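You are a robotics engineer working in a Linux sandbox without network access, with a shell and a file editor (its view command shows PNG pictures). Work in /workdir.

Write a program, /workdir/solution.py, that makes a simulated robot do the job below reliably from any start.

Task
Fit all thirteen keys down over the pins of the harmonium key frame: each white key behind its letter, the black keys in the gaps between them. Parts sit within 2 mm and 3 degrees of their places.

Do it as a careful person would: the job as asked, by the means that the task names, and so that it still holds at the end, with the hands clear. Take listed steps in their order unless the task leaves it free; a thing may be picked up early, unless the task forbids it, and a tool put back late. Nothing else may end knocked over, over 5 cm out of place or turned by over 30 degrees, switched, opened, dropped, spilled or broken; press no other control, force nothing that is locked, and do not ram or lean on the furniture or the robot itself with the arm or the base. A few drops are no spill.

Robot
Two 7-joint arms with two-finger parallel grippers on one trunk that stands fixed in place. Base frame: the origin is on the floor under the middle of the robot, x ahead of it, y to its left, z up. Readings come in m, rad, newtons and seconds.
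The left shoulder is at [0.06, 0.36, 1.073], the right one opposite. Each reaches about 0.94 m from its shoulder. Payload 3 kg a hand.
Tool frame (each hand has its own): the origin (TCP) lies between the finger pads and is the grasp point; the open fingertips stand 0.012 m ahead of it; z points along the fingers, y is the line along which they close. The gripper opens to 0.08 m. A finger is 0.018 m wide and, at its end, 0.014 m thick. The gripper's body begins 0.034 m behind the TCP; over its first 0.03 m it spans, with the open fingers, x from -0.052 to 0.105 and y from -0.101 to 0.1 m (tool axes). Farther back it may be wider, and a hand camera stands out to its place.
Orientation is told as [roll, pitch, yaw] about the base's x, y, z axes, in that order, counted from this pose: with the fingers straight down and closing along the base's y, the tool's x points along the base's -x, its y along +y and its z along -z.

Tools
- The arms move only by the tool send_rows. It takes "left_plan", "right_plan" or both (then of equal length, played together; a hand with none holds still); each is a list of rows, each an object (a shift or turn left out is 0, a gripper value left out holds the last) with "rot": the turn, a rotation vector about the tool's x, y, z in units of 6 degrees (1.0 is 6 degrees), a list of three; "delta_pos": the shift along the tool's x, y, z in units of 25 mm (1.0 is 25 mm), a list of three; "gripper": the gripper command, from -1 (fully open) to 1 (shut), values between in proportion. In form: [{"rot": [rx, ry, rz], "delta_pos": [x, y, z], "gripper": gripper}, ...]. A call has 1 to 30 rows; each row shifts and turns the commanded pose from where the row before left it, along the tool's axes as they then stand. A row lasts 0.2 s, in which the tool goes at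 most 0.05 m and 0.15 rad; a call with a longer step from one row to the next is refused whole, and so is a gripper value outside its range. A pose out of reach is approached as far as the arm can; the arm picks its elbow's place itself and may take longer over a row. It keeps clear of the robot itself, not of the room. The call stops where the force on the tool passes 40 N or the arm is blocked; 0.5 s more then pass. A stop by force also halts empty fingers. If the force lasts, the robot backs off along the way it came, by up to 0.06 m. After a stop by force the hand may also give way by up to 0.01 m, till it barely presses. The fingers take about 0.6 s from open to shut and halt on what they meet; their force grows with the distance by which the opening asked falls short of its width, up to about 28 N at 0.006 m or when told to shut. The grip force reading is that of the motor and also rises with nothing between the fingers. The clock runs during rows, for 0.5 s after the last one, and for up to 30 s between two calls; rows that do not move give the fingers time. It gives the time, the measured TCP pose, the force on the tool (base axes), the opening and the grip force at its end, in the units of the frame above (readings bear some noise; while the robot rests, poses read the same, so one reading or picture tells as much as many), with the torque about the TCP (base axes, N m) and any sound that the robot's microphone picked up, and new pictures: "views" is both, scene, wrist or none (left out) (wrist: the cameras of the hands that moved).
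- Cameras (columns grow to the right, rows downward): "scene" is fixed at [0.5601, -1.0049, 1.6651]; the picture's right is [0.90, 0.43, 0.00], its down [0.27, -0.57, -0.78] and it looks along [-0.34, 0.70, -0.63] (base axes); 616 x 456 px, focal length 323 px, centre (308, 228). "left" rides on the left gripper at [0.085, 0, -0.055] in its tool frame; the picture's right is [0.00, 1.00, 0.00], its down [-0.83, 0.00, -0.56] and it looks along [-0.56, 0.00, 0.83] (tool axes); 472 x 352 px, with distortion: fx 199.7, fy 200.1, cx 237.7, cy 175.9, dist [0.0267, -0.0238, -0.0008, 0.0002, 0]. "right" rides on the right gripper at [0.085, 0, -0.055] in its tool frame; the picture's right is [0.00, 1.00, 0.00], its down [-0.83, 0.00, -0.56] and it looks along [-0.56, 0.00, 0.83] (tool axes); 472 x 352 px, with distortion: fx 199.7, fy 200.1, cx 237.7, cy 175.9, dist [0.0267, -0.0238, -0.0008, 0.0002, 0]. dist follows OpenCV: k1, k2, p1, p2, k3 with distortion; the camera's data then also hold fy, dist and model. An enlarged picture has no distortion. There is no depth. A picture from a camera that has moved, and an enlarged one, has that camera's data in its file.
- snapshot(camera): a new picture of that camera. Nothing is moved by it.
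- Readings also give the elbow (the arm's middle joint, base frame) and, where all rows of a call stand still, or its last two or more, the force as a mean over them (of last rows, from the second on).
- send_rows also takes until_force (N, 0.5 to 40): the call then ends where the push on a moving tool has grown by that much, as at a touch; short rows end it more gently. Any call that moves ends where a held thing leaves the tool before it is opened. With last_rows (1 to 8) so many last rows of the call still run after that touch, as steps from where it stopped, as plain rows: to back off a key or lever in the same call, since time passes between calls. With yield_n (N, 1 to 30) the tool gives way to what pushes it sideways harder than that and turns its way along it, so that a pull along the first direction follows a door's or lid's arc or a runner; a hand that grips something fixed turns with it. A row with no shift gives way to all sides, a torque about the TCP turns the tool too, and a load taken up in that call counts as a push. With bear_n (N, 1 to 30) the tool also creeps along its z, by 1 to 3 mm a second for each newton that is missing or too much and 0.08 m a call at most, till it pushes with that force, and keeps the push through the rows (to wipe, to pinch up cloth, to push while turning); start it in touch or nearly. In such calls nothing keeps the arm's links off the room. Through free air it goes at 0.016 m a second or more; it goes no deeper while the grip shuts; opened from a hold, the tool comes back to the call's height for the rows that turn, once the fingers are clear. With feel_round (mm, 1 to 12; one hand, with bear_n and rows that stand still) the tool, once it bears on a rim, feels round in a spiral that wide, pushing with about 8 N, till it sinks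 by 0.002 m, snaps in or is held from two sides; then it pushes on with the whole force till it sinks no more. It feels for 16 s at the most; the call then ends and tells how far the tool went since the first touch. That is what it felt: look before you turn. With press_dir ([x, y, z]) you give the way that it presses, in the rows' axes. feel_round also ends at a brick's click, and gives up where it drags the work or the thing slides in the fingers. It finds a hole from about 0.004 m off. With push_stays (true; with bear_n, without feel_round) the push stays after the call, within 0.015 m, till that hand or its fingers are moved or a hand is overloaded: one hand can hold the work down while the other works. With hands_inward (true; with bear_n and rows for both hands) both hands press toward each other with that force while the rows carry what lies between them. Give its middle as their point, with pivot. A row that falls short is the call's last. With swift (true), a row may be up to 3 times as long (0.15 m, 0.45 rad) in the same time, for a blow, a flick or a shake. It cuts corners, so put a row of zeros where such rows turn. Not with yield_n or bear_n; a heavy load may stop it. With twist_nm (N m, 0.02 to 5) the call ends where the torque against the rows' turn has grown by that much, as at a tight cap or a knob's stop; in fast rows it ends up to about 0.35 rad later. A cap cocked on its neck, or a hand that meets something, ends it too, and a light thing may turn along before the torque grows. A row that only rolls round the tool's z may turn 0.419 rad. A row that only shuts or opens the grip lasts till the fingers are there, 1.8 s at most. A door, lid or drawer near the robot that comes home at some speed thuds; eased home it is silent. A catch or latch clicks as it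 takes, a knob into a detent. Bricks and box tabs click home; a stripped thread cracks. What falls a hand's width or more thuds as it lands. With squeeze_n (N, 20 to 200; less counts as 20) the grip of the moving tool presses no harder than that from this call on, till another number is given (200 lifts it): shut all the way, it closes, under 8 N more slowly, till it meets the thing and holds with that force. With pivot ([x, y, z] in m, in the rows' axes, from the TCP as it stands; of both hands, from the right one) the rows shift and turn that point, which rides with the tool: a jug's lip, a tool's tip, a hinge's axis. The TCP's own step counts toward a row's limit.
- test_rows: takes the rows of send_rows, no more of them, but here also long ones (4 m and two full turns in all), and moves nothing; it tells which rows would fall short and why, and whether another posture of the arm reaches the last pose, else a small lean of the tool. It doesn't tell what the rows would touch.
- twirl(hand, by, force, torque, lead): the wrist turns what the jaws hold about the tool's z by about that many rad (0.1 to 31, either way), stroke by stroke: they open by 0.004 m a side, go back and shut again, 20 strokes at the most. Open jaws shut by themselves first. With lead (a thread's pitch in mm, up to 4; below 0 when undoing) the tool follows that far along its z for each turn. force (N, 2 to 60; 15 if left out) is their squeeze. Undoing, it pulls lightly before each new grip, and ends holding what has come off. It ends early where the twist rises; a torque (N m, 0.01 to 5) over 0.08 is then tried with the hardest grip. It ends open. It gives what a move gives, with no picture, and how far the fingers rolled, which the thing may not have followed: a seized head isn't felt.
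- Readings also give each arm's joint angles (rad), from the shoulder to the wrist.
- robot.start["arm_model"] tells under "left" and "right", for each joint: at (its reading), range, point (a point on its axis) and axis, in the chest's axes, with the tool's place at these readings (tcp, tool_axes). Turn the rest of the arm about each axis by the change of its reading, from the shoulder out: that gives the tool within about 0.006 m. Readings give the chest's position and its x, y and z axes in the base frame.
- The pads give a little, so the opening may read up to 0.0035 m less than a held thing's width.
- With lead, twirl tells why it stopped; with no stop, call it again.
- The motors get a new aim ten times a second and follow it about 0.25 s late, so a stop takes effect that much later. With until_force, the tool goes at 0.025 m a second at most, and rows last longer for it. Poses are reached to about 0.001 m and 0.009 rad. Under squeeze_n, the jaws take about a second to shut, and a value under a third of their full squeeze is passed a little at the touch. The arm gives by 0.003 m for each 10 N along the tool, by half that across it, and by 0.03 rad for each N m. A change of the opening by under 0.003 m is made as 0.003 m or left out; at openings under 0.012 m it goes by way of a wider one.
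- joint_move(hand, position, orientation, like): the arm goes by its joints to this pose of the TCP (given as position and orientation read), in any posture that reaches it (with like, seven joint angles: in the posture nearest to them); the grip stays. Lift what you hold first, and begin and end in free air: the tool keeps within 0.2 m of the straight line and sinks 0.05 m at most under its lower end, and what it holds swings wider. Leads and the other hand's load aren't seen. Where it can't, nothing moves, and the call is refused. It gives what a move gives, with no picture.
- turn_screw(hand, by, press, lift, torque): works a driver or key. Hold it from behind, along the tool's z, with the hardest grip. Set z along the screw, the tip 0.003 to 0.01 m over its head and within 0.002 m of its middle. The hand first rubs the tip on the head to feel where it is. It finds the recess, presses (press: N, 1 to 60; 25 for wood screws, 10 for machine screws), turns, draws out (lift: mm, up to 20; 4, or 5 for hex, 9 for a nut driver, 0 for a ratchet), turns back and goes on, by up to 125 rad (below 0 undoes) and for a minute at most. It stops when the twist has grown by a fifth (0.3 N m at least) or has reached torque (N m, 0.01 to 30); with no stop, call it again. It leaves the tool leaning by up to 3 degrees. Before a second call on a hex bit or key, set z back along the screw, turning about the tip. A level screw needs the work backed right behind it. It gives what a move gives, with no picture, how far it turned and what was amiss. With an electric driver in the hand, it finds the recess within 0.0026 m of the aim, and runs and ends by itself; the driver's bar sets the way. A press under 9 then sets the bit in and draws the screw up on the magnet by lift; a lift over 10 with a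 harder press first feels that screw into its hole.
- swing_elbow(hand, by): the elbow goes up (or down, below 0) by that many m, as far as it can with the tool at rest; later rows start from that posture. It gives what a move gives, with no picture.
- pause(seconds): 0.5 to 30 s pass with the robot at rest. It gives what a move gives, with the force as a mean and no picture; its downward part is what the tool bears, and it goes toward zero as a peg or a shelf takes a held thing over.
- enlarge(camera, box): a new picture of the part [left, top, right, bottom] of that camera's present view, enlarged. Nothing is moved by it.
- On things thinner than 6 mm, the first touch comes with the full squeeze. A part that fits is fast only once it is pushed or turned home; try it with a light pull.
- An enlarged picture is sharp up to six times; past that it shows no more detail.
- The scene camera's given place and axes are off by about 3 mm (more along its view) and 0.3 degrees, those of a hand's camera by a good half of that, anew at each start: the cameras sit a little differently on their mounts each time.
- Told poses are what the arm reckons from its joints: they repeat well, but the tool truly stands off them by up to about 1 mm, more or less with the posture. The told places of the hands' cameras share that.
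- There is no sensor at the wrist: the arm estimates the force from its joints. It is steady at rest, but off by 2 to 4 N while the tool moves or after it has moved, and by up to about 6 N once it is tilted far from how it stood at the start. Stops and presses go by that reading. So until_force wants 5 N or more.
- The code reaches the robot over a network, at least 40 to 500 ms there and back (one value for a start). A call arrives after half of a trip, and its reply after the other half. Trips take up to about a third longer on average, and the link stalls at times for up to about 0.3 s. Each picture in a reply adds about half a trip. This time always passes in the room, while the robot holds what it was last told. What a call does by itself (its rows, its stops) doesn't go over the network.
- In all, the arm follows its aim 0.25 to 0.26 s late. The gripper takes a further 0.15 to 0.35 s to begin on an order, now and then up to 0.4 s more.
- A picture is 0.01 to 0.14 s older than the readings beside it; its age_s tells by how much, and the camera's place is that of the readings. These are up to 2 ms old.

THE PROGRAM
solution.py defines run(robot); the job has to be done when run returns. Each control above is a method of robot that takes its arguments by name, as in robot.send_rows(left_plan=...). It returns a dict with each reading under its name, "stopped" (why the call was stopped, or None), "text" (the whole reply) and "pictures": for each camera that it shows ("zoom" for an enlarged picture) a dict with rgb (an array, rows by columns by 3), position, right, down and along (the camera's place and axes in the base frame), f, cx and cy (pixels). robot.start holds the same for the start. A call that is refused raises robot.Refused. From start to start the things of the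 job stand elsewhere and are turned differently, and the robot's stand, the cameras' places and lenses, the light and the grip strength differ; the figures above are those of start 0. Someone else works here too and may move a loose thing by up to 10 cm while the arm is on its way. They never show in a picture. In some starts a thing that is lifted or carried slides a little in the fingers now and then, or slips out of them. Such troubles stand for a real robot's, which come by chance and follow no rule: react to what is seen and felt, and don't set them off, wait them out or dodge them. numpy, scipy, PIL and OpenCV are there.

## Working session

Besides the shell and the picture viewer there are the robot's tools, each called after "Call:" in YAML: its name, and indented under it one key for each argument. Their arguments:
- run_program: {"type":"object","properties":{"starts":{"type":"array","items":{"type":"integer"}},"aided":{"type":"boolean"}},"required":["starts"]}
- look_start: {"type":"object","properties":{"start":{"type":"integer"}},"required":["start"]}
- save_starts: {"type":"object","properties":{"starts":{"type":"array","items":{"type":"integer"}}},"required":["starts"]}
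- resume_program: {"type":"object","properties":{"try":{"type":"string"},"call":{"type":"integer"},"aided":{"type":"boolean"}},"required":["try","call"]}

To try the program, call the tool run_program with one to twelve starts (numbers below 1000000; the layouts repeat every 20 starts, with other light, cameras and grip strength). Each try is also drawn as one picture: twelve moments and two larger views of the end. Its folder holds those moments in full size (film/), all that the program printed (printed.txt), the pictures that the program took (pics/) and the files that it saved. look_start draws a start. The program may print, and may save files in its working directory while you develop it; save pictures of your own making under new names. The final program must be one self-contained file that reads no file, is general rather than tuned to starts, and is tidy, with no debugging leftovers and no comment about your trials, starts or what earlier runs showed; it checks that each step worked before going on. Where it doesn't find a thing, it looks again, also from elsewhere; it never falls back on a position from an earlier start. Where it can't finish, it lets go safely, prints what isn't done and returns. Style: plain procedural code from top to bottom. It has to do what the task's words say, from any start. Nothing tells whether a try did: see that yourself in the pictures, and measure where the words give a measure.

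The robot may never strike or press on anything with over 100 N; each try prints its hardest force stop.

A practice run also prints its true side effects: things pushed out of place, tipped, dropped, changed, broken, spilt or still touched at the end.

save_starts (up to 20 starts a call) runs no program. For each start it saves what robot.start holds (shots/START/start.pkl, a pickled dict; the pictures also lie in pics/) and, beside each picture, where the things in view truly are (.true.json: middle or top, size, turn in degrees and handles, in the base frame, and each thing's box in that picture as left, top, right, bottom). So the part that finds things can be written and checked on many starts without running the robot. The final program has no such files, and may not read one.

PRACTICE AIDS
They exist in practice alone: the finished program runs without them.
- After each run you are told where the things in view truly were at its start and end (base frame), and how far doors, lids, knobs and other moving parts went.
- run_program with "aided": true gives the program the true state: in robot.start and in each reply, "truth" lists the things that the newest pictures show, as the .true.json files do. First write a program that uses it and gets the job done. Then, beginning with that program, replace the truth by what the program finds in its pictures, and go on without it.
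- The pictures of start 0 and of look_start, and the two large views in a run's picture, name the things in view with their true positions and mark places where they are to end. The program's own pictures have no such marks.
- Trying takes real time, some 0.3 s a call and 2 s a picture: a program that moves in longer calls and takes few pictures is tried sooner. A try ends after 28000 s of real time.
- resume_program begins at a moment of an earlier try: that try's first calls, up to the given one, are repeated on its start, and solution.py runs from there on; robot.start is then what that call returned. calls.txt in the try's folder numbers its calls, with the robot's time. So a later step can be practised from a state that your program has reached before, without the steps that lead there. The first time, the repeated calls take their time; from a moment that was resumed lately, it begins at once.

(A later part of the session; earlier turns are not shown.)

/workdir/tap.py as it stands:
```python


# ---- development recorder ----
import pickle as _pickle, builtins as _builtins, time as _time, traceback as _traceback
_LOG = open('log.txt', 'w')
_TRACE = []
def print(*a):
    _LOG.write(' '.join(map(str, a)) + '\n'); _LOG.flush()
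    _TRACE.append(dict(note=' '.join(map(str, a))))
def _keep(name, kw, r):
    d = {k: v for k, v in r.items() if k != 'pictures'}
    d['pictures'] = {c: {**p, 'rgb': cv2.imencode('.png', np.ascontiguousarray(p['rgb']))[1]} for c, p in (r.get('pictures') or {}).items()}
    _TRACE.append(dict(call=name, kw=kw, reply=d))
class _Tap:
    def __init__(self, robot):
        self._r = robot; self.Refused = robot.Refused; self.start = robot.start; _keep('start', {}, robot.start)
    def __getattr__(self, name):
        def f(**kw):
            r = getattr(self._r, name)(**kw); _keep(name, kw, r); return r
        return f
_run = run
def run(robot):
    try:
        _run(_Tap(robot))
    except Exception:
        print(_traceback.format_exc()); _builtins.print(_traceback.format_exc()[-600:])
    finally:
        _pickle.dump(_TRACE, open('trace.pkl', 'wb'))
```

```bash
cd /workdir && ls && wc -l src/* && cat build.sh && cat src/a_geometry.py src/b_vision.py
```

```text
__pycache__
ba0.py
base.py
build.sh
cal.py
cal2.py
collect.py
dev.py
fitlib.py
kin.py
mont.py
pics
proto.py
proto_log.py
runs
shots
showdbg.py
solution.py
src
start0
stats.py
summ.py
t1.py
t10.py
t11.py
t2.py
t3.py
t4.py
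t5.py
t6.py
t7.py
t8.py
t9.py
tap.py
tr.py
v
vis.py
  211 src/a_geometry.py
  133 src/b_vision.py
  121 src/c_detect.py
  118 src/d_robot.py
  136 src/e_map.py
  229 src/f_handle.py
   64 src/g_main.py
 1012 total
#!/bin/bash
cd /workdir
if [ "$1" = final ]; then cat src/*.py | grep -v '# DEV$' > solution.py; else cat src/*.py tap.py $1 > solution.py; fi
python3 -m py_compile solution.py && wc -l solution.py
"""Fit the thirteen keys of a harmonium over the pins of its key frame.

The hand cameras find the frame and the keys by matching the edges of their known
shapes.  Each key is gripped by its top, measured in the fingers, lined up with the
frame in the same view, lowered onto its pins and checked.  White keys go in first.

Poses are 4 x 4 matrices in the base frame.  The frame and the keys have x from the
front of the white keys to the back, y toward low C and z up from their underside.
"""
import itertools
from collections import Counter
from functools import partial
from types import SimpleNamespace

import cv2
import numpy as np
from numpy.linalg import inv, norm
from scipy.spatial.transform import Rotation

MM = 0.001

# ---------------------------------------------------------------- the parts, in mm

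# Sides of each white key's tail; its head is 22.5 wide and 48 long.
TAILS = {"low C": (-1.75, 11.25), "D": (-7.25, 7.25), "E": (-11.25, 1.75), "F": (-0.75, 11.25),
         "G": (-4.5, 8.25), "A": (-8.25, 4.5), "B": (-11.25, 0.75), "high C": (-11.25, 11.25)}
WHITES = list(TAILS)
# Hue of each letter's dot, in degrees.
HUES = {"low C": 0, "D": 28, "E": 52, "F": 110, "G": 180, "A": 225, "B": 315, "high C": 0}
# The white keys to either side of each black one.
BLACKS = {"C#": ("low C", "D"), "D#": ("D", "E"), "F#": ("F", "G"), "G#": ("G", "A"), "A#": ("A", "B")}
SLOT_Y = {name: 82.25 - 23.5 * i for i, name in enumerate(WHITES)}
SLOT_Y.update({"C#": 73.25, "D#": 44.25, "F#": 3.75, "G#": -23.5, "A#": -50.75})
FELT_Z = 27.0
DOTS_X, DOTS_Z, DOT_RADIUS = -11.0, 30.75, 8.5
FRAME_BOXES = MM * np.array([[[-20, -109, 0], [194, 109, 27]], [[-20, -109, 0], [-1, 109, 31]],
                             [[0, 95, 0], [194, 109, 40]], [[0, -109, 0], [194, -95, 40]]])
PIN_BOXES = MM * np.array([[[24, -85, 0], [70, 85, 41]], [[174, -85, 0], [178, 90, 53]]])
TIP = 12 * MM


# ---------------------------------------------------------------- poses

def pose_of(position=(0, 0, 0), rotvec=(0, 0, 0)):
    pose = np.eye(4)
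    pose[:3, :3] = Rotation.from_rotvec(rotvec).as_matrix()
    pose[:3, 3] = position
    return pose


def shift(x=0.0, y=0.0, z=0.0):
    return pose_of((x, y, z))


def turn(x=0.0, y=0.0, z=0.0):
    return pose_of(rotvec=(x, y, z))


def twist(pose):
    """A pose as six numbers: its position and its rotation vector."""
    return np.r_[pose[:3, 3], Rotation.from_matrix(pose[:3, :3]).as_rotvec()]


def apply(pose, points):
    return np.asarray(points) @ pose[:3, :3].T + pose[:3, 3]


def heading(pose):
    return np.arctan2(pose[1, 0], pose[0, 0])


def level_at(pose, point):
    """Upright axes at a point of a thing, with x along the thing's heading."""
    return pose_of(apply(pose, point), (0, 0, heading(pose)))


def raised(pose, height):
    return shift(z=height) @ pose


DOWNWARD = turn(y=np.pi)


# ---------------------------------------------------------------- shapes

def corners(boxes):
    return np.array([point for box in boxes for point in itertools.product(*box.T)])


def key_boxes(kind):
    """A key as boxes: first the head of a white key or the cap of a black one, then the tail."""
    if kind == "black":
        return MM * np.array([[[50, -5.5, 0], [135, 5.5, 31.5]], [[135, -6.1, 0], [190, 6.1, 19]]])
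    right, left = TAILS[kind]
    return MM * np.array([[[0, -11.25, 0], [48, 11.25, 20]], [[48, right, 0], [190, left, 20]]])


def kind_for(slot):
    return slot if slot in TAILS else "black"


def key_middle(kind):
    points = corners(key_boxes(kind))
    return (points.min(0) + points.max(0)) / 2


def lying(kind, quarters):
    """The pose of a key that rests on the bench, rolled by quarter turns, about its middle."""
    pose = turn(x=quarters * np.pi / 2)
    if kind != "black" and quarters % 2:
        overhang = 11.25 + TAILS[kind][0] if quarters == 1 else 11.25 - TAILS[kind][1]
        pose = turn(y=np.arctan2(overhang, 142)) @ pose
    x, y, _ = apply(pose, key_middle(kind))
    return shift(-x, -y, -apply(pose, corners(key_boxes(kind)))[:, 2].min()) @ pose


def hand_boxes(opening):
    """The fingers and the gripper's body as boxes in the tool frame."""
    w = opening / 2 / MM
    finger = np.array([[[-10, w, -7], [10, w + 14, TIP / MM]], [[-11, w, -15], [11, w + 20, -7]],
                       [[-13, w, -34], [13, w + 26, -15]]])
    other = finger * [1, -1, 1]
    other[:, :, 1] = other[:, ::-1, 1]
    return MM * np.concatenate([finger, other, [[[-52, -101, -64], [16, 101, -34]]]])


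def hidden(points, eye, boxes):
    """Which points have one of the boxes between them and the eye."""
    ray = eye - points
    ray = np.where(np.abs(ray) < 1e-9, 1e-9, ray)
    t = (boxes[None] - points[:, None, None]) / ray[:, None, None]
    enter, leave = t.min(2).max(2), t.max(2).min(2)
    return ((leave > np.maximum(enter, 0) + 0.004) & (enter < 1)).any(1)


# Edges are rows of point, direction and sign.  The sign is 1 where the picture is
# brighter to the left of the direction, -1 where it is darker and 0 where it may be either.

def line(start, end, sign=0, step=3.0):
    start, end = np.array(start, float), np.array(end, float)
    length = norm(end - start)
    count = max(2, int(length / step))
    margin = min(0.8 / length, 0.3)
    along = np.linspace(margin, 1 - margin, count)[:, None]
    return np.hstack([(start + along * (end - start)) * MM,
                      np.tile((end - start) / length, (count, 1)), np.full((count, 1), sign)])


def circle(middle, radius, sign, count):
    angle = np.arange(count) * 2 * np.pi / count
    outward = np.stack([np.cos(angle), np.sin(angle), 0 * angle], 1)
    return np.hstack([(middle + radius * outward) * MM, np.cross([0, 0, 1], outward), np.full((count, 1), sign)])


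def outline(points, eye):
    """The edges that bound a convex solid as the eye sees it."""
    rays = points - eye / MM
    axis = rays.mean(0)
    across = np.linalg.svd(axis[None])[2][1:]
    flat = rays @ across.T / (rays @ axis)[:, None] * norm(axis)
    hull = points[cv2.convexHull(flat.astype(np.float32), returnPoints=False).ravel()]
    return [line(a, b, 0, 3.0 if abs(a[0] - b[0]) > 10 else 1.2) for a, b in zip(hull, np.roll(hull, -1, 0))]


def head_edges(eye):
    """What all white keys have in common, seen from above."""
    return np.vstack([line((0, 11.25, 20), (0, -11.25, 20), 1, 1.5), line((0, -11.25, 20), (48, -11.25, 20), 1),
                      line((48, 11.25, 20), (0, 11.25, 20), 1), circle((22, 0, 20.1), DOT_RADIUS, -1, 28)])


def key_edges(kind, eye):
    """The edges of a key that show from the eye, which is given in the key's own frame."""
    boxes = key_boxes(kind)
    sight = eye - key_middle(kind)
    from_above = sight[2] > abs(sight[1]) * 0.6
    if kind == "black":
        profile = [(50, 6.1, 0), (135, 6.1, 0), (50, 6.1, 19), (135, 6.1, 19), (54, 5.5, 31.5), (135, 5.5, 31.5)]
        edges = outline(np.array([(x, side * y, z) for x, y, z in profile for side in (-1, 1)]), eye)
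        if from_above:
            edges += [line((136, -6.1, 19), (190, -6.1, 19), 1), line((190, 6.1, 19), (136, 6.1, 19), 1),
                      line((190, -6.1, 19), (190, 6.1, 19), 1, 1.2), circle((176, 0, 19), 2, -1, 12)]
        else:
            edges += outline(corners(boxes[1:]) / MM, eye)
        boxes[0, 0, 0] = 54 * MM
    elif from_above:
        right, left = TAILS[kind]
        edges = [head_edges(eye), line((48, right, 20), (171, right, 20), 1), line((171, left, 20), (48, left, 20), 1),
                 line((135, right, 20), (135, left, 20), 1, 1.0), line((190, right, 18.8), (190, left, 18.8), 1, 1.5),
                 circle((176, (right + left) / 2, 18.8), 2, -1, 10)]
        edges += [line((48, a, 20), (48, b, 20), 1, 1.2) for a, b in ((-11.25, right), (left, 11.25)) if b - a > 2]
        return np.vstack(edges)
    else:
        edges = outline(corners(boxes[:1]) / MM, eye) + outline(corners(boxes[1:]) / MM, eye)
    edges = np.vstack(edges)
    return edges[~hidden(edges[:, :3], eye, boxes)]


def dot_edges(eye):
    return np.vstack([circle((DOTS_X, SLOT_Y[name], DOTS_Z), DOT_RADIUS, 1, 24) for name in WHITES])


def pad_edges(eye):
    """The finger pads as the hand's camera sees them when they are fully open."""
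    return np.vstack([edge for side in (-1, 1) for edge in (
        line((10.2, side * 48, -7.1), (10.2, side * 48, 6.3), -side, 0.8),
        line((10.2, side * 40, -7.1), (10.2, side * 48, -7.1), -side, 0.6),
        line((10.2, side * 41, 7.3), (10.2, side * 52, 7.3), 0, 1.5),
        line((9.2, side * 46.7, -7.1), (-6.8, side * 47.3, -7.1), 0, 1.5))])



# ---------------------------------------------------------------- matching shapes to pictures

def camera_pose(picture):
    u, _, v = np.linalg.svd(np.stack([picture["right"], picture["down"], picture["along"]], 1))
    pose = shift(*picture["position"])
    pose[:3, :3] = u @ v
    return pose


def make_view(picture, correction, screens):
    """A picture with its camera; screens are the (pose, boxes) that may hide things in it."""
    return SimpleNamespace(pose=camera_pose(picture) @ correction, rgb=picture["rgb"].astype(np.float32),
                           focal=np.array([picture["f"], picture.get("fy", picture["f"])]),
                           centre=np.array([picture["cx"], picture["cy"]]), dist=picture.get("dist"),
                           screens=screens)


def project(view, points):
    local = apply(inv(view.pose), points)
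    depth = np.maximum(local[..., 2], 1e-3)
    x, y = local[..., 0] / depth, local[..., 1] / depth
    if view.dist is not None:
        k1, k2, p1, p2, k3 = view.dist
        r2 = np.minimum(x * x + y * y, 2.6)
        gain = 1 + r2 * (k1 + r2 * (k2 + r2 * k3))
        x, y = (x * gain + 2 * p1 * x * y + p2 * (r2 + 2 * x * x),
                y * gain + p1 * (r2 + 2 * y * y) + 2 * p2 * x * y)
    return np.stack([x, y], -1) * view.focal + view.centre


def sample(image, pixels):
    flat = pixels.astype(np.float32).reshape(len(pixels), -1, 2)
    values = cv2.remap(image, flat[..., 0], flat[..., 1], cv2.INTER_LINEAR, borderMode=cv2.BORDER_REPLICATE)
    return values.reshape(pixels.shape[:-1] + image.shape[2:])


def in_sight(view, points, screens=()):
    pixels = project(view, points)
    seen = ((pixels > 3) & (pixels < np.array(view.rgb.shape[1::-1]) - 4)).all(1)
    for pose, boxes in [*view.screens, *screens]:
        seen &= ~hidden(apply(inv(pose), points), apply(inv(pose), view.pose[:3, 3]), boxes)
    return seen


def expected_edges(view, edges_of, pose, screens):
    """A shape's edges in a view: own points, pixels, normals, signs and pixels per metre."""
    eye = view.pose[:3, 3]
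    edges = edges_of(apply(inv(pose), eye))
    edges = edges[in_sight(view, apply(pose, edges[:, :3]), screens)]
    points = apply(pose, edges[:, :3])
    pixels = project(view, points)
    along = project(view, apply(pose, edges[:, :3] + 1e-4 * edges[:, 3:6])) - pixels
    along /= norm(along, axis=1)[:, None] + 1e-12
    normals = np.stack([-along[:, 1], along[:, 0]], 1)
    scale = view.focal[0] / ((points - eye) @ view.pose[:3, 2])
    return edges[:, :3], pixels, normals, edges[:, 6], scale


def nearest_edges(view, pixels, normals, signs, reach):
    """How far along each normal the picture has its edge, in pixels, and whether it has one."""
    steps = np.arange(-np.ceil(reach.max()) - 2.5, np.ceil(reach.max()) + 2.6, 0.5)
    aside = np.array([-1.0, 0, 1])[:, None] * (normals[:, ::-1] * [1, -1])[:, None, None]
    profile = sample(view.rgb, pixels[:, None, None] + steps[:, None, None] * normals[:, None, None] + aside).mean(2)
    taps = np.arange(-4, 5) * 0.5
    kernel = taps * np.exp(-taps ** 2 / 1.28)
    slope = np.lib.stride_tricks.sliding_window_view(profile, 9, axis=1) @ (kernel / (kernel @ taps))
    strength = norm(slope, axis=2) * (slope.sum(2) * signs[:, None] <= 0)
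    before, here, after, steps = strength[:, :-2], strength[:, 1:-1], strength[:, 2:], steps[5:-5]
    peaks = (here >= before) & (here > after) & (here > 4) & (np.abs(steps) <= reach[:, None])
    score = peaks * np.sqrt(here) * np.exp(-(steps / reach[:, None]) ** 2)
    best = np.arange(len(pixels)), score.argmax(1)
    bend = np.minimum(before[best] - 2 * here[best] + after[best], -1e-6)
    return steps[best[1]] + 0.25 * (before[best] - after[best]) / bend, peaks.any(1)


def fit(views, edges_of, pose, pivot, spread, screens=(), reaches=(2.5, 1.5, 1.0, 0.8)):
    """Move a shape about the pivot's axes till its edges lie on those of the pictures.

    spread tells how far each of the six ways may plausibly be off, reaches how far to
    look in each round, in mm.  Gives the pose and the share of the edges that match.
    """
    def moved(motion):
        return pivot @ pose_of(motion[:3], motion[3:]) @ inv(pivot) @ pose

    def misses(motion):
        at = moved(motion)
        return np.concatenate([((project(view, apply(at, points)) - pixels) * normals).sum(1) / unit
                               for view, points, pixels, normals, unit in matches])

    motion, stiffness = np.zeros(6), 1 / np.square(spread)
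    for reach in reaches:
        matches, expected = [], 0
        for view in views:
            points, pixels, normals, signs, scale = expected_edges(view, edges_of, moved(motion), screens)
            if len(points):
                offsets, found = nearest_edges(view, pixels, normals, signs, np.clip(reach * MM * scale, 2, 20))
                matches.append((view, points[found], (pixels + normals * offsets[:, None])[found], normals[found],
                                np.maximum(1, 0.35 * MM * scale[found])))
                expected += len(points)
        if sum(len(match[1]) for match in matches) < 12:
            return pose, 0.0
        miss = misses(motion)
        slopes = np.stack([(misses(motion + nudge) - miss) / 1e-5 for nudge in np.eye(6) * 1e-5], 1)
        step = np.zeros(6)
        for tolerance in (3 * reach, 1.5 * reach, reach, 0.7):
            weight = 1 / (1 + ((miss + slopes @ step) / tolerance) ** 2) ** 2
            step = -np.linalg.solve(slopes.T @ (slopes * weight[:, None]) + np.diag(stiffness),
                                    slopes.T @ (weight * miss) + stiffness * motion)
        motion = motion + step
    return moved(motion), float((np.abs(misses(motion)) < 1).sum() / expected)


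def search(view, edges_of, pose, pivot, spans, step=1.5 * MM, screens=()):
    """Try a shape on a grid of poses within the six spans; gives the best and its score."""
    points, _, normals, signs, scale = expected_edges(view, edges_of, pose, screens)
    if len(points) < 12:
        return pose, 0.0
    axes = [np.arange(-(span // size), span // size + 1) * size for span, size in zip(spans, [step] * 3 + [step / 0.08] * 3)]
    shifts = np.array(list(itertools.product(*axes[:3]))) @ pivot[:3, :3].T
    probe = normals * (0.7 * step * scale + 0.8)[:, None]
    image = cv2.GaussianBlur(view.rgb, (0, 0), 0.4 + 0.3 * step * np.median(scale))
    best = pose, 0.0
    for rotvec in itertools.product(*axes[3:]):
        turned = pivot @ turn(*rotvec) @ inv(pivot) @ pose
        pixels = project(view, apply(turned, points) + shifts[:, None])
        change = sample(image, pixels + probe) - sample(image, pixels - probe)
        contrast = norm(change, axis=2) * (change.sum(2) * signs <= 0)
        score = (contrast / (contrast + 30)).mean(1)
        if score.max() > best[1]:
            best = shift(*shifts[score.argmax()]) @ turned, score.max()
    return best
```

```bash
cd /workdir && cat src/c_detect.py src/d_robot.py
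```

```text
# ---------------------------------------------------------------- spotting things in one picture

def overhead(view, height, cell=2 * MM, half=0.26):
    """The view redrawn on a level plane: picture, what of it is seen, and each cell's place."""
    middle = view.pose[:2, 3] + 0.28 * view.pose[:2, 2]
    ticks = np.arange(-half, half, cell)
    places = np.stack(np.meshgrid(middle[0] + ticks, middle[1] + ticks, [height], indexing="ij"), -1)[:, :, 0]
    seen = in_sight(view, places[::2, ::2].reshape(-1, 3)).reshape(len(ticks[::2]), -1).astype(np.uint8)
    return sample(view.rgb, project(view, places)), cv2.resize(seen, places.shape[:2]), places


def chroma(rgb):
    """Colours as complex numbers: the angle is the hue, the size the saturation."""
    red, green, blue = np.moveaxis(rgb, -1, 0)
    return (red - (green + blue) / 2 + 0.866j * (green - blue)) / (rgb.max(-1) + 10)


def spot_frame(view):
    """Where the row of coloured dots on dark wood puts the frame, or None."""
    eye = view.pose[:3, 3]
    image, _, places = overhead(view, eye[2] - 0.28, 1.5 * MM)
    value = cv2.GaussianBlur(image.max(2), (0, 0), 0.8)
    spots = []
    for level in range(60, 250, 25):
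        _, _, stats, middles = cv2.connectedComponentsWithStats((value > level).astype(np.uint8))
        wide, high, area = stats[:, 2:].T
        for spot in middles[(area > 25) & (area < 400) & (area > 0.4 * np.maximum(wide, high) ** 2)]:
            if all(norm(spot - other) > 3 for other in spots):
                spots.append(spot)
    pairs = np.array([pair for pair in itertools.permutations(spots, 2) if 65 < norm(pair[0] - pair[1]) < 190])
    if not len(pairs):
        return None
    first, pitch = pairs[:, :1], (pairs[:, 1:] - pairs[:, :1]) / 7
    middles = first + np.arange(8)[:, None] * pitch
    rims = 0.28 * np.array([pitch, -pitch, pitch[..., ::-1] * [1, -1], pitch[..., ::-1] * [-1, 1]])
    dots = np.mean([sample(image, middles + rim) for rim in rims], 0)
    gaps = sample(image, middles[:, :7] + pitch / 2)
    seen, wanted = chroma(dots), np.exp(1j * np.radians([HUES[name] for name in WHITES]))
    seen, wanted = seen - seen.mean(1, keepdims=True), wanted - wanted.mean()
    score = (seen @ wanted.conj()).real / (norm(seen, axis=1) * norm(wanted) + 0.2)
    score *= np.median(gaps.max(2), 1) < 0.85 * np.median(dots.max(2), 1)
    if score.max() < 0.7:
        return None
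    low, high = places[0, 0] + np.c_[pairs[score.argmax(), :, ::-1] * 1.5 * MM, [0, 0]]
    low, high = eye + (np.array([low, high]) - eye) * 2 * SLOT_Y["low C"] * MM / norm(low - high)
    yaw = np.arctan2(high[0] - low[0], low[1] - high[1])
    return pose_of((low + high) / 2, (0, 0, yaw)) @ shift(-DOTS_X * MM, 0, -DOTS_Z * MM)


def spot_bars(view, bench, dark):
    """Bars of a key's size, the clearest first, as poses on the bench.

    White keys are paler than the wood.  Black ones may mirror a light, but stay greyer than it.
    """
    image, seen, places = overhead(view, bench + 0.02)
    red, _, blue = np.moveaxis(image, -1, 0)
    tone = -np.log(np.maximum(red - blue, 0) + 15) / 1.5 if dark else np.log(blue + 20)
    found = []
    for degrees in range(0, 180, 4):
        warp = cv2.getRotationMatrix2D(np.array(tone.shape) / 2, -degrees, 1)
        strips = cv2.blur(cv2.warpAffine(tone, warp, tone.shape), (5, 12))
        flanks = cv2.erode(strips, np.ones((1, 7)))
        ridge = strips - np.maximum(np.roll(flanks, 8, 1), np.roll(flanks, -8, 1))
        parts = np.array([np.roll(ridge, cells, 0) for cells in (-18, -6, 6, 18)])
        valid = cv2.erode(cv2.warpAffine(seen, warp, tone.shape), np.ones((45, 13)), borderValue=0)
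        score = (parts.min(0) + parts.mean(0)) / 2 * valid
        for row, column in np.argwhere((score > 0.2) & (score == cv2.dilate(score, np.ones((31, 9))))):
            y, x = cv2.invertAffineTransform(warp) @ (column, row, 1) * 2 * MM
            found.append((score[row, column], pose_of(places[0, 0] + (x, y, -0.02), (0, 0, np.radians(degrees)))))
    bars = []
    for _, bar in sorted(found, key=lambda item: -item[0]):
        if not any((np.abs(apply(inv(other), bar[:3, 3])[:2]) < (0.11, 0.018)).all() for other in bars):
            bars.append(bar)
    return bars


def colours_at(view, pose, points):
    return sample(view.rgb, project(view, apply(pose, points)))


def hue_error(view, name, pose, middle):
    """How far the dot at a place is from its letter's colour, from 0 to 1."""
    disc = np.vstack([circle(middle, radius, 0, 16)[:, :3] for radius in (3, 5, 7)])
    colour = chroma(colours_at(view, pose, disc)).mean()
    return abs(np.angle(colour * np.exp(-1j * np.radians(HUES[name])))) / np.pi


def colour_doubt(view, kind, pose):
    """How badly a key's colours disagree with the picture; it is taken off the share of matching edges."""
    if kind != "black":
        return 0.0 if pose[2, 2] < 0.7 else max(0.0, hue_error(view, kind, pose, (22, 0, 20)) - 0.2)
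    cap = colours_at(view, pose, MM * np.array(list(itertools.product(range(56, 135, 6), (-3, 3), (3, 12, 21, 30)))))
    tail = colours_at(view, pose, line((165, 0, 15), (186, 0, 15))[:, :3])
    return 0.0 if np.percentile(cap.max(1), 5) < 0.55 * np.median(tail.max(1)) else 0.5


def fit_resting(view, kind, pose, screens=(), slack=1.0):
    """Fit a key that lies somewhere; slack is how far its height may be off, in mm."""
    pose, quality = fit([view], partial(key_edges, kind), pose, level_at(pose, key_middle(kind)),
                        (0.01, 0.01, slack * MM, 0.003, slack * 0.003, 0.05), screens)
    seen = in_sight(view, apply(pose, line((key_boxes(kind)[0, 0, 0] / MM, 0, 19), (190, 0, 19))[:, :3])).mean()
    return pose, quality * min(1.0, seen / 0.8) - colour_doubt(view, kind, pose)


def name_bar(view, dark, bar, toppled):
    """The key that best explains a bar, as (kind, pose, quality); toppled is what may lie on its side."""
    guesses = []
    for flip in (0, np.pi):
        place = bar @ turn(z=flip)
        if not dark:
            head, _ = search(view, head_edges, place @ shift(-0.1), place, (0.075, 0.006, 0, 0, 0, 0.06), 2 * MM)
            head, quality = fit([view], head_edges, head, head, (0.01, 0.01, 0.001, 0.003, 0.003, 0.1))
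            guesses += [(kind, *fit_resting(view, kind, head)) for kind in WHITES if quality > 0.4]
        for kind in ["black"] if dark else [kind for kind in toppled if kind != "black"]:
            for quarters in [0] * dark + [1, 2, 3] * (kind in toppled):
                pose, _ = search(view, partial(key_edges, kind), place @ shift(0.015 * dark) @ lying(kind, quarters),
                                 place, (0.04 if dark else 0.06, 0.008, 0, 0, 0, 0.06), 2 * MM)
                guesses.append((kind, *fit_resting(view, kind, pose)))
    return max(guesses, key=lambda guess: guess[2], default=(None, bar, 0.0))


# ---------------------------------------------------------------- moving a hand and looking with it

REACH = 0.78


def told_pose(reply, name):
    pose = shift(*reply[name + "_position"])
    pose[:3, :3] = Rotation.from_euler("xyz", reply[name + "_orientation"]).as_matrix()
    return pose @ DOWNWARD


def make_hand(robot, name):
    """A hand's state.  aim is its commanded pose, tool its pose at the last look, held a key's pose in it."""
    aim = told_pose(robot.start, name)
    model = robot.start["arm_model"][name]
    shoulder = np.add(robot.start["chest position"], model["point"][0])
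    return SimpleNamespace(robot=robot, name=name, reply=robot.start, aim=aim, tool=aim, view=None, held=None,
                           mount=inv(aim) @ camera_pose(robot.start["pictures"][name]), correction=np.eye(4),
                           shoulder=shoulder, wrist_middle=np.mean(model["range"][6]),
                           park=shift(0.45, np.sign(shoulder[1]) * 0.45, shoulder[2]) @ DOWNWARD)


def width(hand):
    return hand.reply[hand.name + "_width"]


def stretch(hand, pose):
    return norm(pose[:2, 3] - hand.shoulder[:2])


def move(hand, goals, step=0.035, opening=None, rest=0, look=False, **options):
    """Take the tool through the poses in straight lines; tells whether it got there unhindered."""
    rows, aim = [], hand.aim
    for goal in goals:
        way = twist(inv(aim) @ goal)
        count = int(max(norm(way[:3]) / step, norm(way[3:]) / 0.14)) + 1
        poses = [aim @ pose_of(way[:3] * i / count, way[3:] * i / count) for i in range(count + 1)]
        for row in [twist(inv(before) @ after) for before, after in zip(poses, poses[1:])] + [np.zeros(6)]:
            rows.append({"delta_pos": (row[:3] / 0.025).tolist(), "rot": (np.degrees(row[3:]) / 6).tolist()})
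        aim = goal
    rows += [{"delta_pos": [0, 0, 0]} for _ in range(rest + look)]
    if opening is not None:
        rows[0]["gripper"] = 1 - min(opening, 0.08) / 0.04
    while rows:
        plan, rows = rows[:30], rows[30:]
        hand.reply = hand.robot.send_rows(**{hand.name + "_plan": plan}, **options,
                                          views="wrist" if look and not rows else "none")
        if hand.reply["stopped"]:
            break
    error = twist(inv(aim) @ told_pose(hand.reply, hand.name))
    arrived = not hand.reply["stopped"] and norm(error[:3]) < 0.004 and norm(error[3:]) < 0.04
    if not arrived: print('      short', hand.name, str(hand.reply["stopped"])[:70], np.round(error * 1000, 1), hand.reply[hand.name + "_ft_force"])  # DEV
    if look:
        take_view(hand, hand.reply if arrived else hand.robot.snapshot(camera=hand.name))
        # Each move ends a little off at random, so the aim follows the seen pose only in part.
        error = twist(inv(aim) @ hand.tool) * min(0.8, 0.35 + 4 * norm(aim[:3, 3] - hand.aim[:3, 3]))
        aim = aim @ pose_of(error[:3], error[3:])
    hand.aim = aim if arrived else told_pose(hand.reply, hand.name)
    return arrived


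def take_view(hand, reply):
    picture = reply["pictures"][hand.name]
    hand.tool = camera_pose(picture) @ inv(hand.mount)
    hand.view = make_view(picture, hand.correction, [(hand.tool, hand_boxes(width(hand)))])


def closer(hand, points):
    """The hand's view enlarged about some points, where that shows more."""
    size = np.array(hand.view.rgb.shape[1::-1])
    pixels = project(hand.view, points)
    low, high = np.clip([pixels.min(0) - 14, pixels.max(0) + 14], 0, size)
    share = max(*((high - low) / size), 0.2)
    if share > 0.8:
        return hand.view
    low = np.clip((low + high - share * size) / 2, 0, (1 - share) * size)
    reply = hand.robot.enlarge(camera=hand.name, box=np.r_[low, low + share * size].astype(int).tolist())
    return make_view(reply["pictures"]["zoom"], hand.correction, hand.view.screens)


def travel(hand, goal, height, **options):
    """Go to a pose by way of a safe height, turning the wrist the way that it has room for."""
    yaw = heading(hand.aim)
    room = hand.wrist_middle - hand.reply[hand.name + "_joint angles"][6]
    by = room + (heading(goal) - yaw - room + np.pi) % (2 * np.pi) - np.pi
    if abs(by) > 1:
        height += 0.07
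    start, end = (raised(pose, max(0.0, height - pose[2, 3])) for pose in (hand.aim, goal))
    if abs(by) > 1:
        middle = pose_of((start[:3, 3] + end[:3, 3]) / 2, (0, 0, yaw + by / 2 - np.pi)) @ DOWNWARD
        return move(hand, [start, middle, end, goal], **options)
    return move(hand, [start, end, goal], **options)


def lower(hand, goal, step=0.004, **options):
    """Go down gently; a touch counts only if it repeats, since the force reading wanders."""
    for _ in range(2):
        if move(hand, [goal], step, until_force=7, **options):
            return True
        move(hand, [raised(hand.aim, 0.003)], **options)
    return False


def calibrate(hand):
    """Find out from the open finger pads how the camera sits on its mount."""
    points = apply(hand.tool, pad_edges(None)[:, :3])
    views = [closer(hand, half) for half in np.split(points, 2)]
    for view in views:
        view.screens = []
    guess, _ = search(SimpleNamespace(**{**vars(hand.view), "screens": []}), pad_edges, hand.tool, hand.tool,
                      (0.004, 0.004, 0.004, 0, 0, 0), 0.7 * MM)
    pads, quality = fit(views, pad_edges, guess, guess, [0.005] * 3 + [1e-4] * 3, reaches=(1.5, 1.0, 0.7, 0.5))
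    print('  pads', hand.name, np.round(twist(inv(hand.tool) @ pads)[:3] * 1000, 2), round(quality, 2))  # DEV
    if quality > 0.6:
        hand.correction = inv(hand.mount) @ inv(pads) @ hand.tool @ hand.mount
    return quality > 0.6
```

```bash
cd /workdir && cat src/e_map.py src/g_main.py
```

```text
# ---------------------------------------------------------------- knowing where things are

def bench(job):
    return job.frame[2, 3]


def seat(job, slot):
    return job.frame @ shift(0, SLOT_Y[slot] * MM, FELT_Z * MM)


def solids(job, but=None):
    """All that is known to be there, as (pose, boxes), but for one key."""
    keys = [key for key in [*job.loose, *job.fitted.values()] if key is not but]
    return [(job.frame, FRAME_BOXES)] + [(key.pose, key_boxes(key.kind)) for key in keys]


def covered(things, point, margin):
    """Whether a point lies over or under one of the things."""
    for pose, boxes in things:
        points = corners(boxes) @ (inv(level_at(pose, (0, 0, 0))) @ pose)[:3, :3].T
        here = apply(inv(level_at(pose, (0, 0, 0))), point)
        if ((here > points.min(0) - margin) & (here < points.max(0) + margin))[:2].all():
            return True
    return False


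def missing(job):
    """The kinds of key that are neither fitted nor known to lie anywhere."""
    wanted = Counter(kind_for(slot) for slot in SLOT_Y if slot not in job.fitted)
    return list(wanted - Counter(key.kind for key in job.loose))


def bring(job, hand):
    """Make room for a hand by parking the other one."""
    other = job.hands[hand is job.hands[0]]
    if norm(other.aim[:3, 3] - other.park[:3, 3]) > 0.01:
        travel(other, other.park, other.park[2, 3])


def look_from(job, position, yaw=0.0):
    """Look down from a place with the nearest free hand; gives that hand, or None."""
    pose = pose_of(position, (0, 0, yaw)) @ DOWNWARD
    hand = min((hand for hand in job.hands if hand.held is None), key=lambda hand: stretch(hand, pose))
    if stretch(hand, pose) > REACH:
        return None
    bring(job, hand)
    travel(hand, pose, position[2], opening=0.08, look=True)
    return hand


def measure_frame(job, hand, guess, screens=()):
    """Fit the frame's dots near a guess, and take that as its place if they are the right ones."""
    to_dots = shift(DOTS_X * MM, 0, DOTS_Z * MM)
    pose, _ = search(hand.view, dot_edges, guess, guess @ to_dots, (0.009, 0.009, 0, 0, 0, 0.04), screens=screens)
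    view = closer(hand, apply(pose, dot_edges(None)[:, :3]))
    pose, quality = fit([view], dot_edges, pose, pose @ to_dots, (0.005, 0.005, 0.004, 0.004, 0.002, 0.02), screens)
    middles = np.array([(DOTS_X, SLOT_Y[name], DOTS_Z) for name in WHITES])
    errors = [hue_error(view, name, pose, middle) for name, middle, seen
              in zip(WHITES, middles, in_sight(view, apply(pose, middles * MM), screens)) if seen]
    print('    frame', hand.name, np.round(twist(inv(guess) @ pose) * 1000, 1), round(quality, 2), np.round(np.median(errors), 2))  # DEV
    if quality < 0.7 or len(errors) < 3 or np.median(errors) > 0.12:
        return False
    pose = level_at(pose, to_dots[:3, 3]) @ inv(to_dots)
    for key in job.fitted.values():
        key.pose = pose @ inv(job.frame) @ key.pose
    job.frame = pose
    return True


def find_frame(job):
    """Look over the bench till the frame shows, starting where it was last seen."""
    height = job.hands[0].park[2, 3]
    places = [(x, y, height) for x in (0.58, 0.68, 0.48) for y in (0, -0.15, 0.15, -0.3, 0.3)]
    if job.frame is not None:
        places.insert(0, (*apply(job.frame, (0, 0, 0))[:2], height))
    for place in places:
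        hand = look_from(job, place)
        guess = spot_frame(hand.view) if hand else None
        if guess is not None and measure_frame(job, hand, guess):
            return True
    return False


def spot_keys(job, view, toppled):
    """Add the keys that a view shows, and that are not yet known, to the loose ones."""
    for dark in (False, True):
        wanted = [kind for kind in missing(job) if (kind == "black") == dark]
        for bar in spot_bars(view, bench(job), dark) if wanted else ():
            if abs(apply(inv(view.pose), bar[:3, 3])[0]) > 0.15 or covered(solids(job), bar[:3, 3], 0.004):
                continue
            kind, pose, quality = name_bar(view, dark, bar, wanted if toppled else [])
            middle = apply(pose, key_middle(kind)) if quality > 0.75 else None
            if middle is None or kind not in missing(job) or covered(solids(job), middle, 0):
                continue
            if sum(other == kind and norm(place - middle) < 0.01 for other, place in job.mistaken) < 2:
                job.loose.append(SimpleNamespace(kind=kind, pose=pose, failures=0))
                job.lain.append(middle)
                print('  spotted', kind, np.round(middle, 3), round(np.degrees(heading(pose))), round(pose[2, 2], 1), round(quality, 2))  # DEV


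def survey(job, near=None):
    """Look along the bench for the missing keys, and again from elsewhere while any are left."""
    x, y, _ = apply(job.frame, FRAME_BOXES[0].mean(0))
    row = y + np.arange(-0.42, 0.5, 0.13)
    if near is not None:
        row = sorted([near[1], *row], key=lambda aside: abs(aside - near[1]))
    rounds = [(x - 0.045, 0.0, 0.0), (x + 0.05, 0.06, 0.0), (x - 0.12, -0.06, 0.0), (x + 0.03, 0.08, -np.pi / 2)]
    for number, (ahead, offset, yaw) in enumerate(rounds):
        for aside in row:
            if not missing(job):
                return
            hand = look_from(job, (ahead, aside + offset, bench(job) + 0.25), yaw)
            if hand:
                spot_keys(job, hand.view, toppled=number > 0 or near is not None)


def confirm(job, hand, key):
    """Measure a loose key from close above; forget it if it isn't there."""
    screens = solids(job, but=key)
    guess, _ = search(hand.view, partial(key_edges, key.kind), key.pose, level_at(key.pose, key_middle(key.kind)),
                      (0.009, 0.006, 0, 0, 0, 0.04), screens=screens)
    pose, quality = fit_resting(hand.view, key.kind, guess, screens, slack=2.0)
    print('    confirm', key.kind, np.round(twist(inv(key.pose) @ pose) * 1000, 1), round(quality, 2), round((pose[2, 3] - bench(job)) * 1000, 1))  # DEV
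    if quality < 0.75:
        job.mistaken.append((key.kind, apply(key.pose, key_middle(key.kind))))
        forget(job, key)
        return False
    key.pose = pose
    return True


def forget(job, key):
    job.loose = [other for other in job.loose if other is not key]
    job.last_seen = apply(key.pose, key_middle(key.kind))


# ---------------------------------------------------------------- the job

def open_slots(job):
    """The slots that may be filled now: white ones first."""
    slots = [slot for slot in SLOT_Y if slot not in job.fitted]
    known = [key.kind for key in job.loose]
    whites = [slot for slot in slots if slot in known]
    return whites or [slot for slot in slots if slot in BLACKS and all(side in job.fitted for side in BLACKS[slot])]


def choose(job):
    """The easiest next step as (key, slot, hand that takes the key, hand that fits it), or None."""
    options = []
    for key in job.loose:
        slots = [slot for slot in open_slots(job) if kind_for(slot) == key.kind]
        plan = plan_grasp(job, key) if slots else None
        for slot, taker, fitter in itertools.product(slots, job.hands, job.hands):
            ends = key.pose @ plan.grasp, seat(job, slot) @ shift(plan.grasp[0, 3])
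            longest = max(stretch(taker, ends[0]), stretch(fitter, ends[1]))
            apart = bool(job.fitted) and all(abs(SLOT_Y[slot] - SLOT_Y[other]) > 24 for other in job.fitted)
            cost = (longest + 5 * (longest > REACH) + (taker is not fitter) + 1.5 * (plan.gap < 0) + 3 * apart
                    + 2 * key.failures + 0.2 * norm(ends[0][:3, 3] - ends[1][:3, 3]))
            options.append((cost, key, slot, taker, fitter))
    return min(options, key=lambda option: option[0])[1:] if options else None


def advance(job, key, slot, taker, fitter):
    """Fit a key, or else move it, or the key that blocks it, to a better place."""
    plan = plan_grasp(job, key)
    blocker = next((other for other in job.loose if other.pose is plan.nearest), None) if plan.gap < 0 else None
    if blocker and plan_grasp(job, blocker).gap > plan.gap:
        key, slot = blocker, None
        taker = fitter = min(job.hands, key=lambda hand: stretch(hand, key.pose @ shift(0.1)))
    print('STEP', key.kind, slot, taker.name, fitter.name, 't', taker.reply['time'])  # DEV
    if not pick(job, taker, key):
        key.failures += 1
        return
    if slot and taker is fitter:
        insert(job, taker, key, slot)
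        key.failures += 1
    if taker.held is not None:
        place = free_place(job, key, [taker, fitter])
        put_down(job, taker, key, place if place is not None else level_at(key.pose, key_middle(key.kind) * [1, 1, 0]))


def run(robot):
    job = SimpleNamespace(hands=[make_hand(robot, "left"), make_hand(robot, "right")], frame=None,
                          loose=[], fitted={}, lain=[], mistaken=[], last_seen=None)
    for hand in sorted(job.hands, key=lambda hand: norm(hand.aim[:3, 3] - hand.park[:3, 3])):
        for ahead in (0.0, -0.08, 0.08):
            travel(hand, shift(ahead) @ hand.park, hand.park[2, 3], opening=0.08, rest=2, look=True)
            if calibrate(hand):
                break
    if find_frame(job):
        for _ in range(60):
            survey(job, job.last_seen)
            step = choose(job)
            if step is None:
                break
            advance(job, *step)
    for hand in job.hands:
        bring(job, hand)
    undone = [slot for slot in SLOT_Y if slot not in job.fitted]
    print("Not fitted: " + ", ".join(undone) if undone else "All thirteen keys are fitted.")
```

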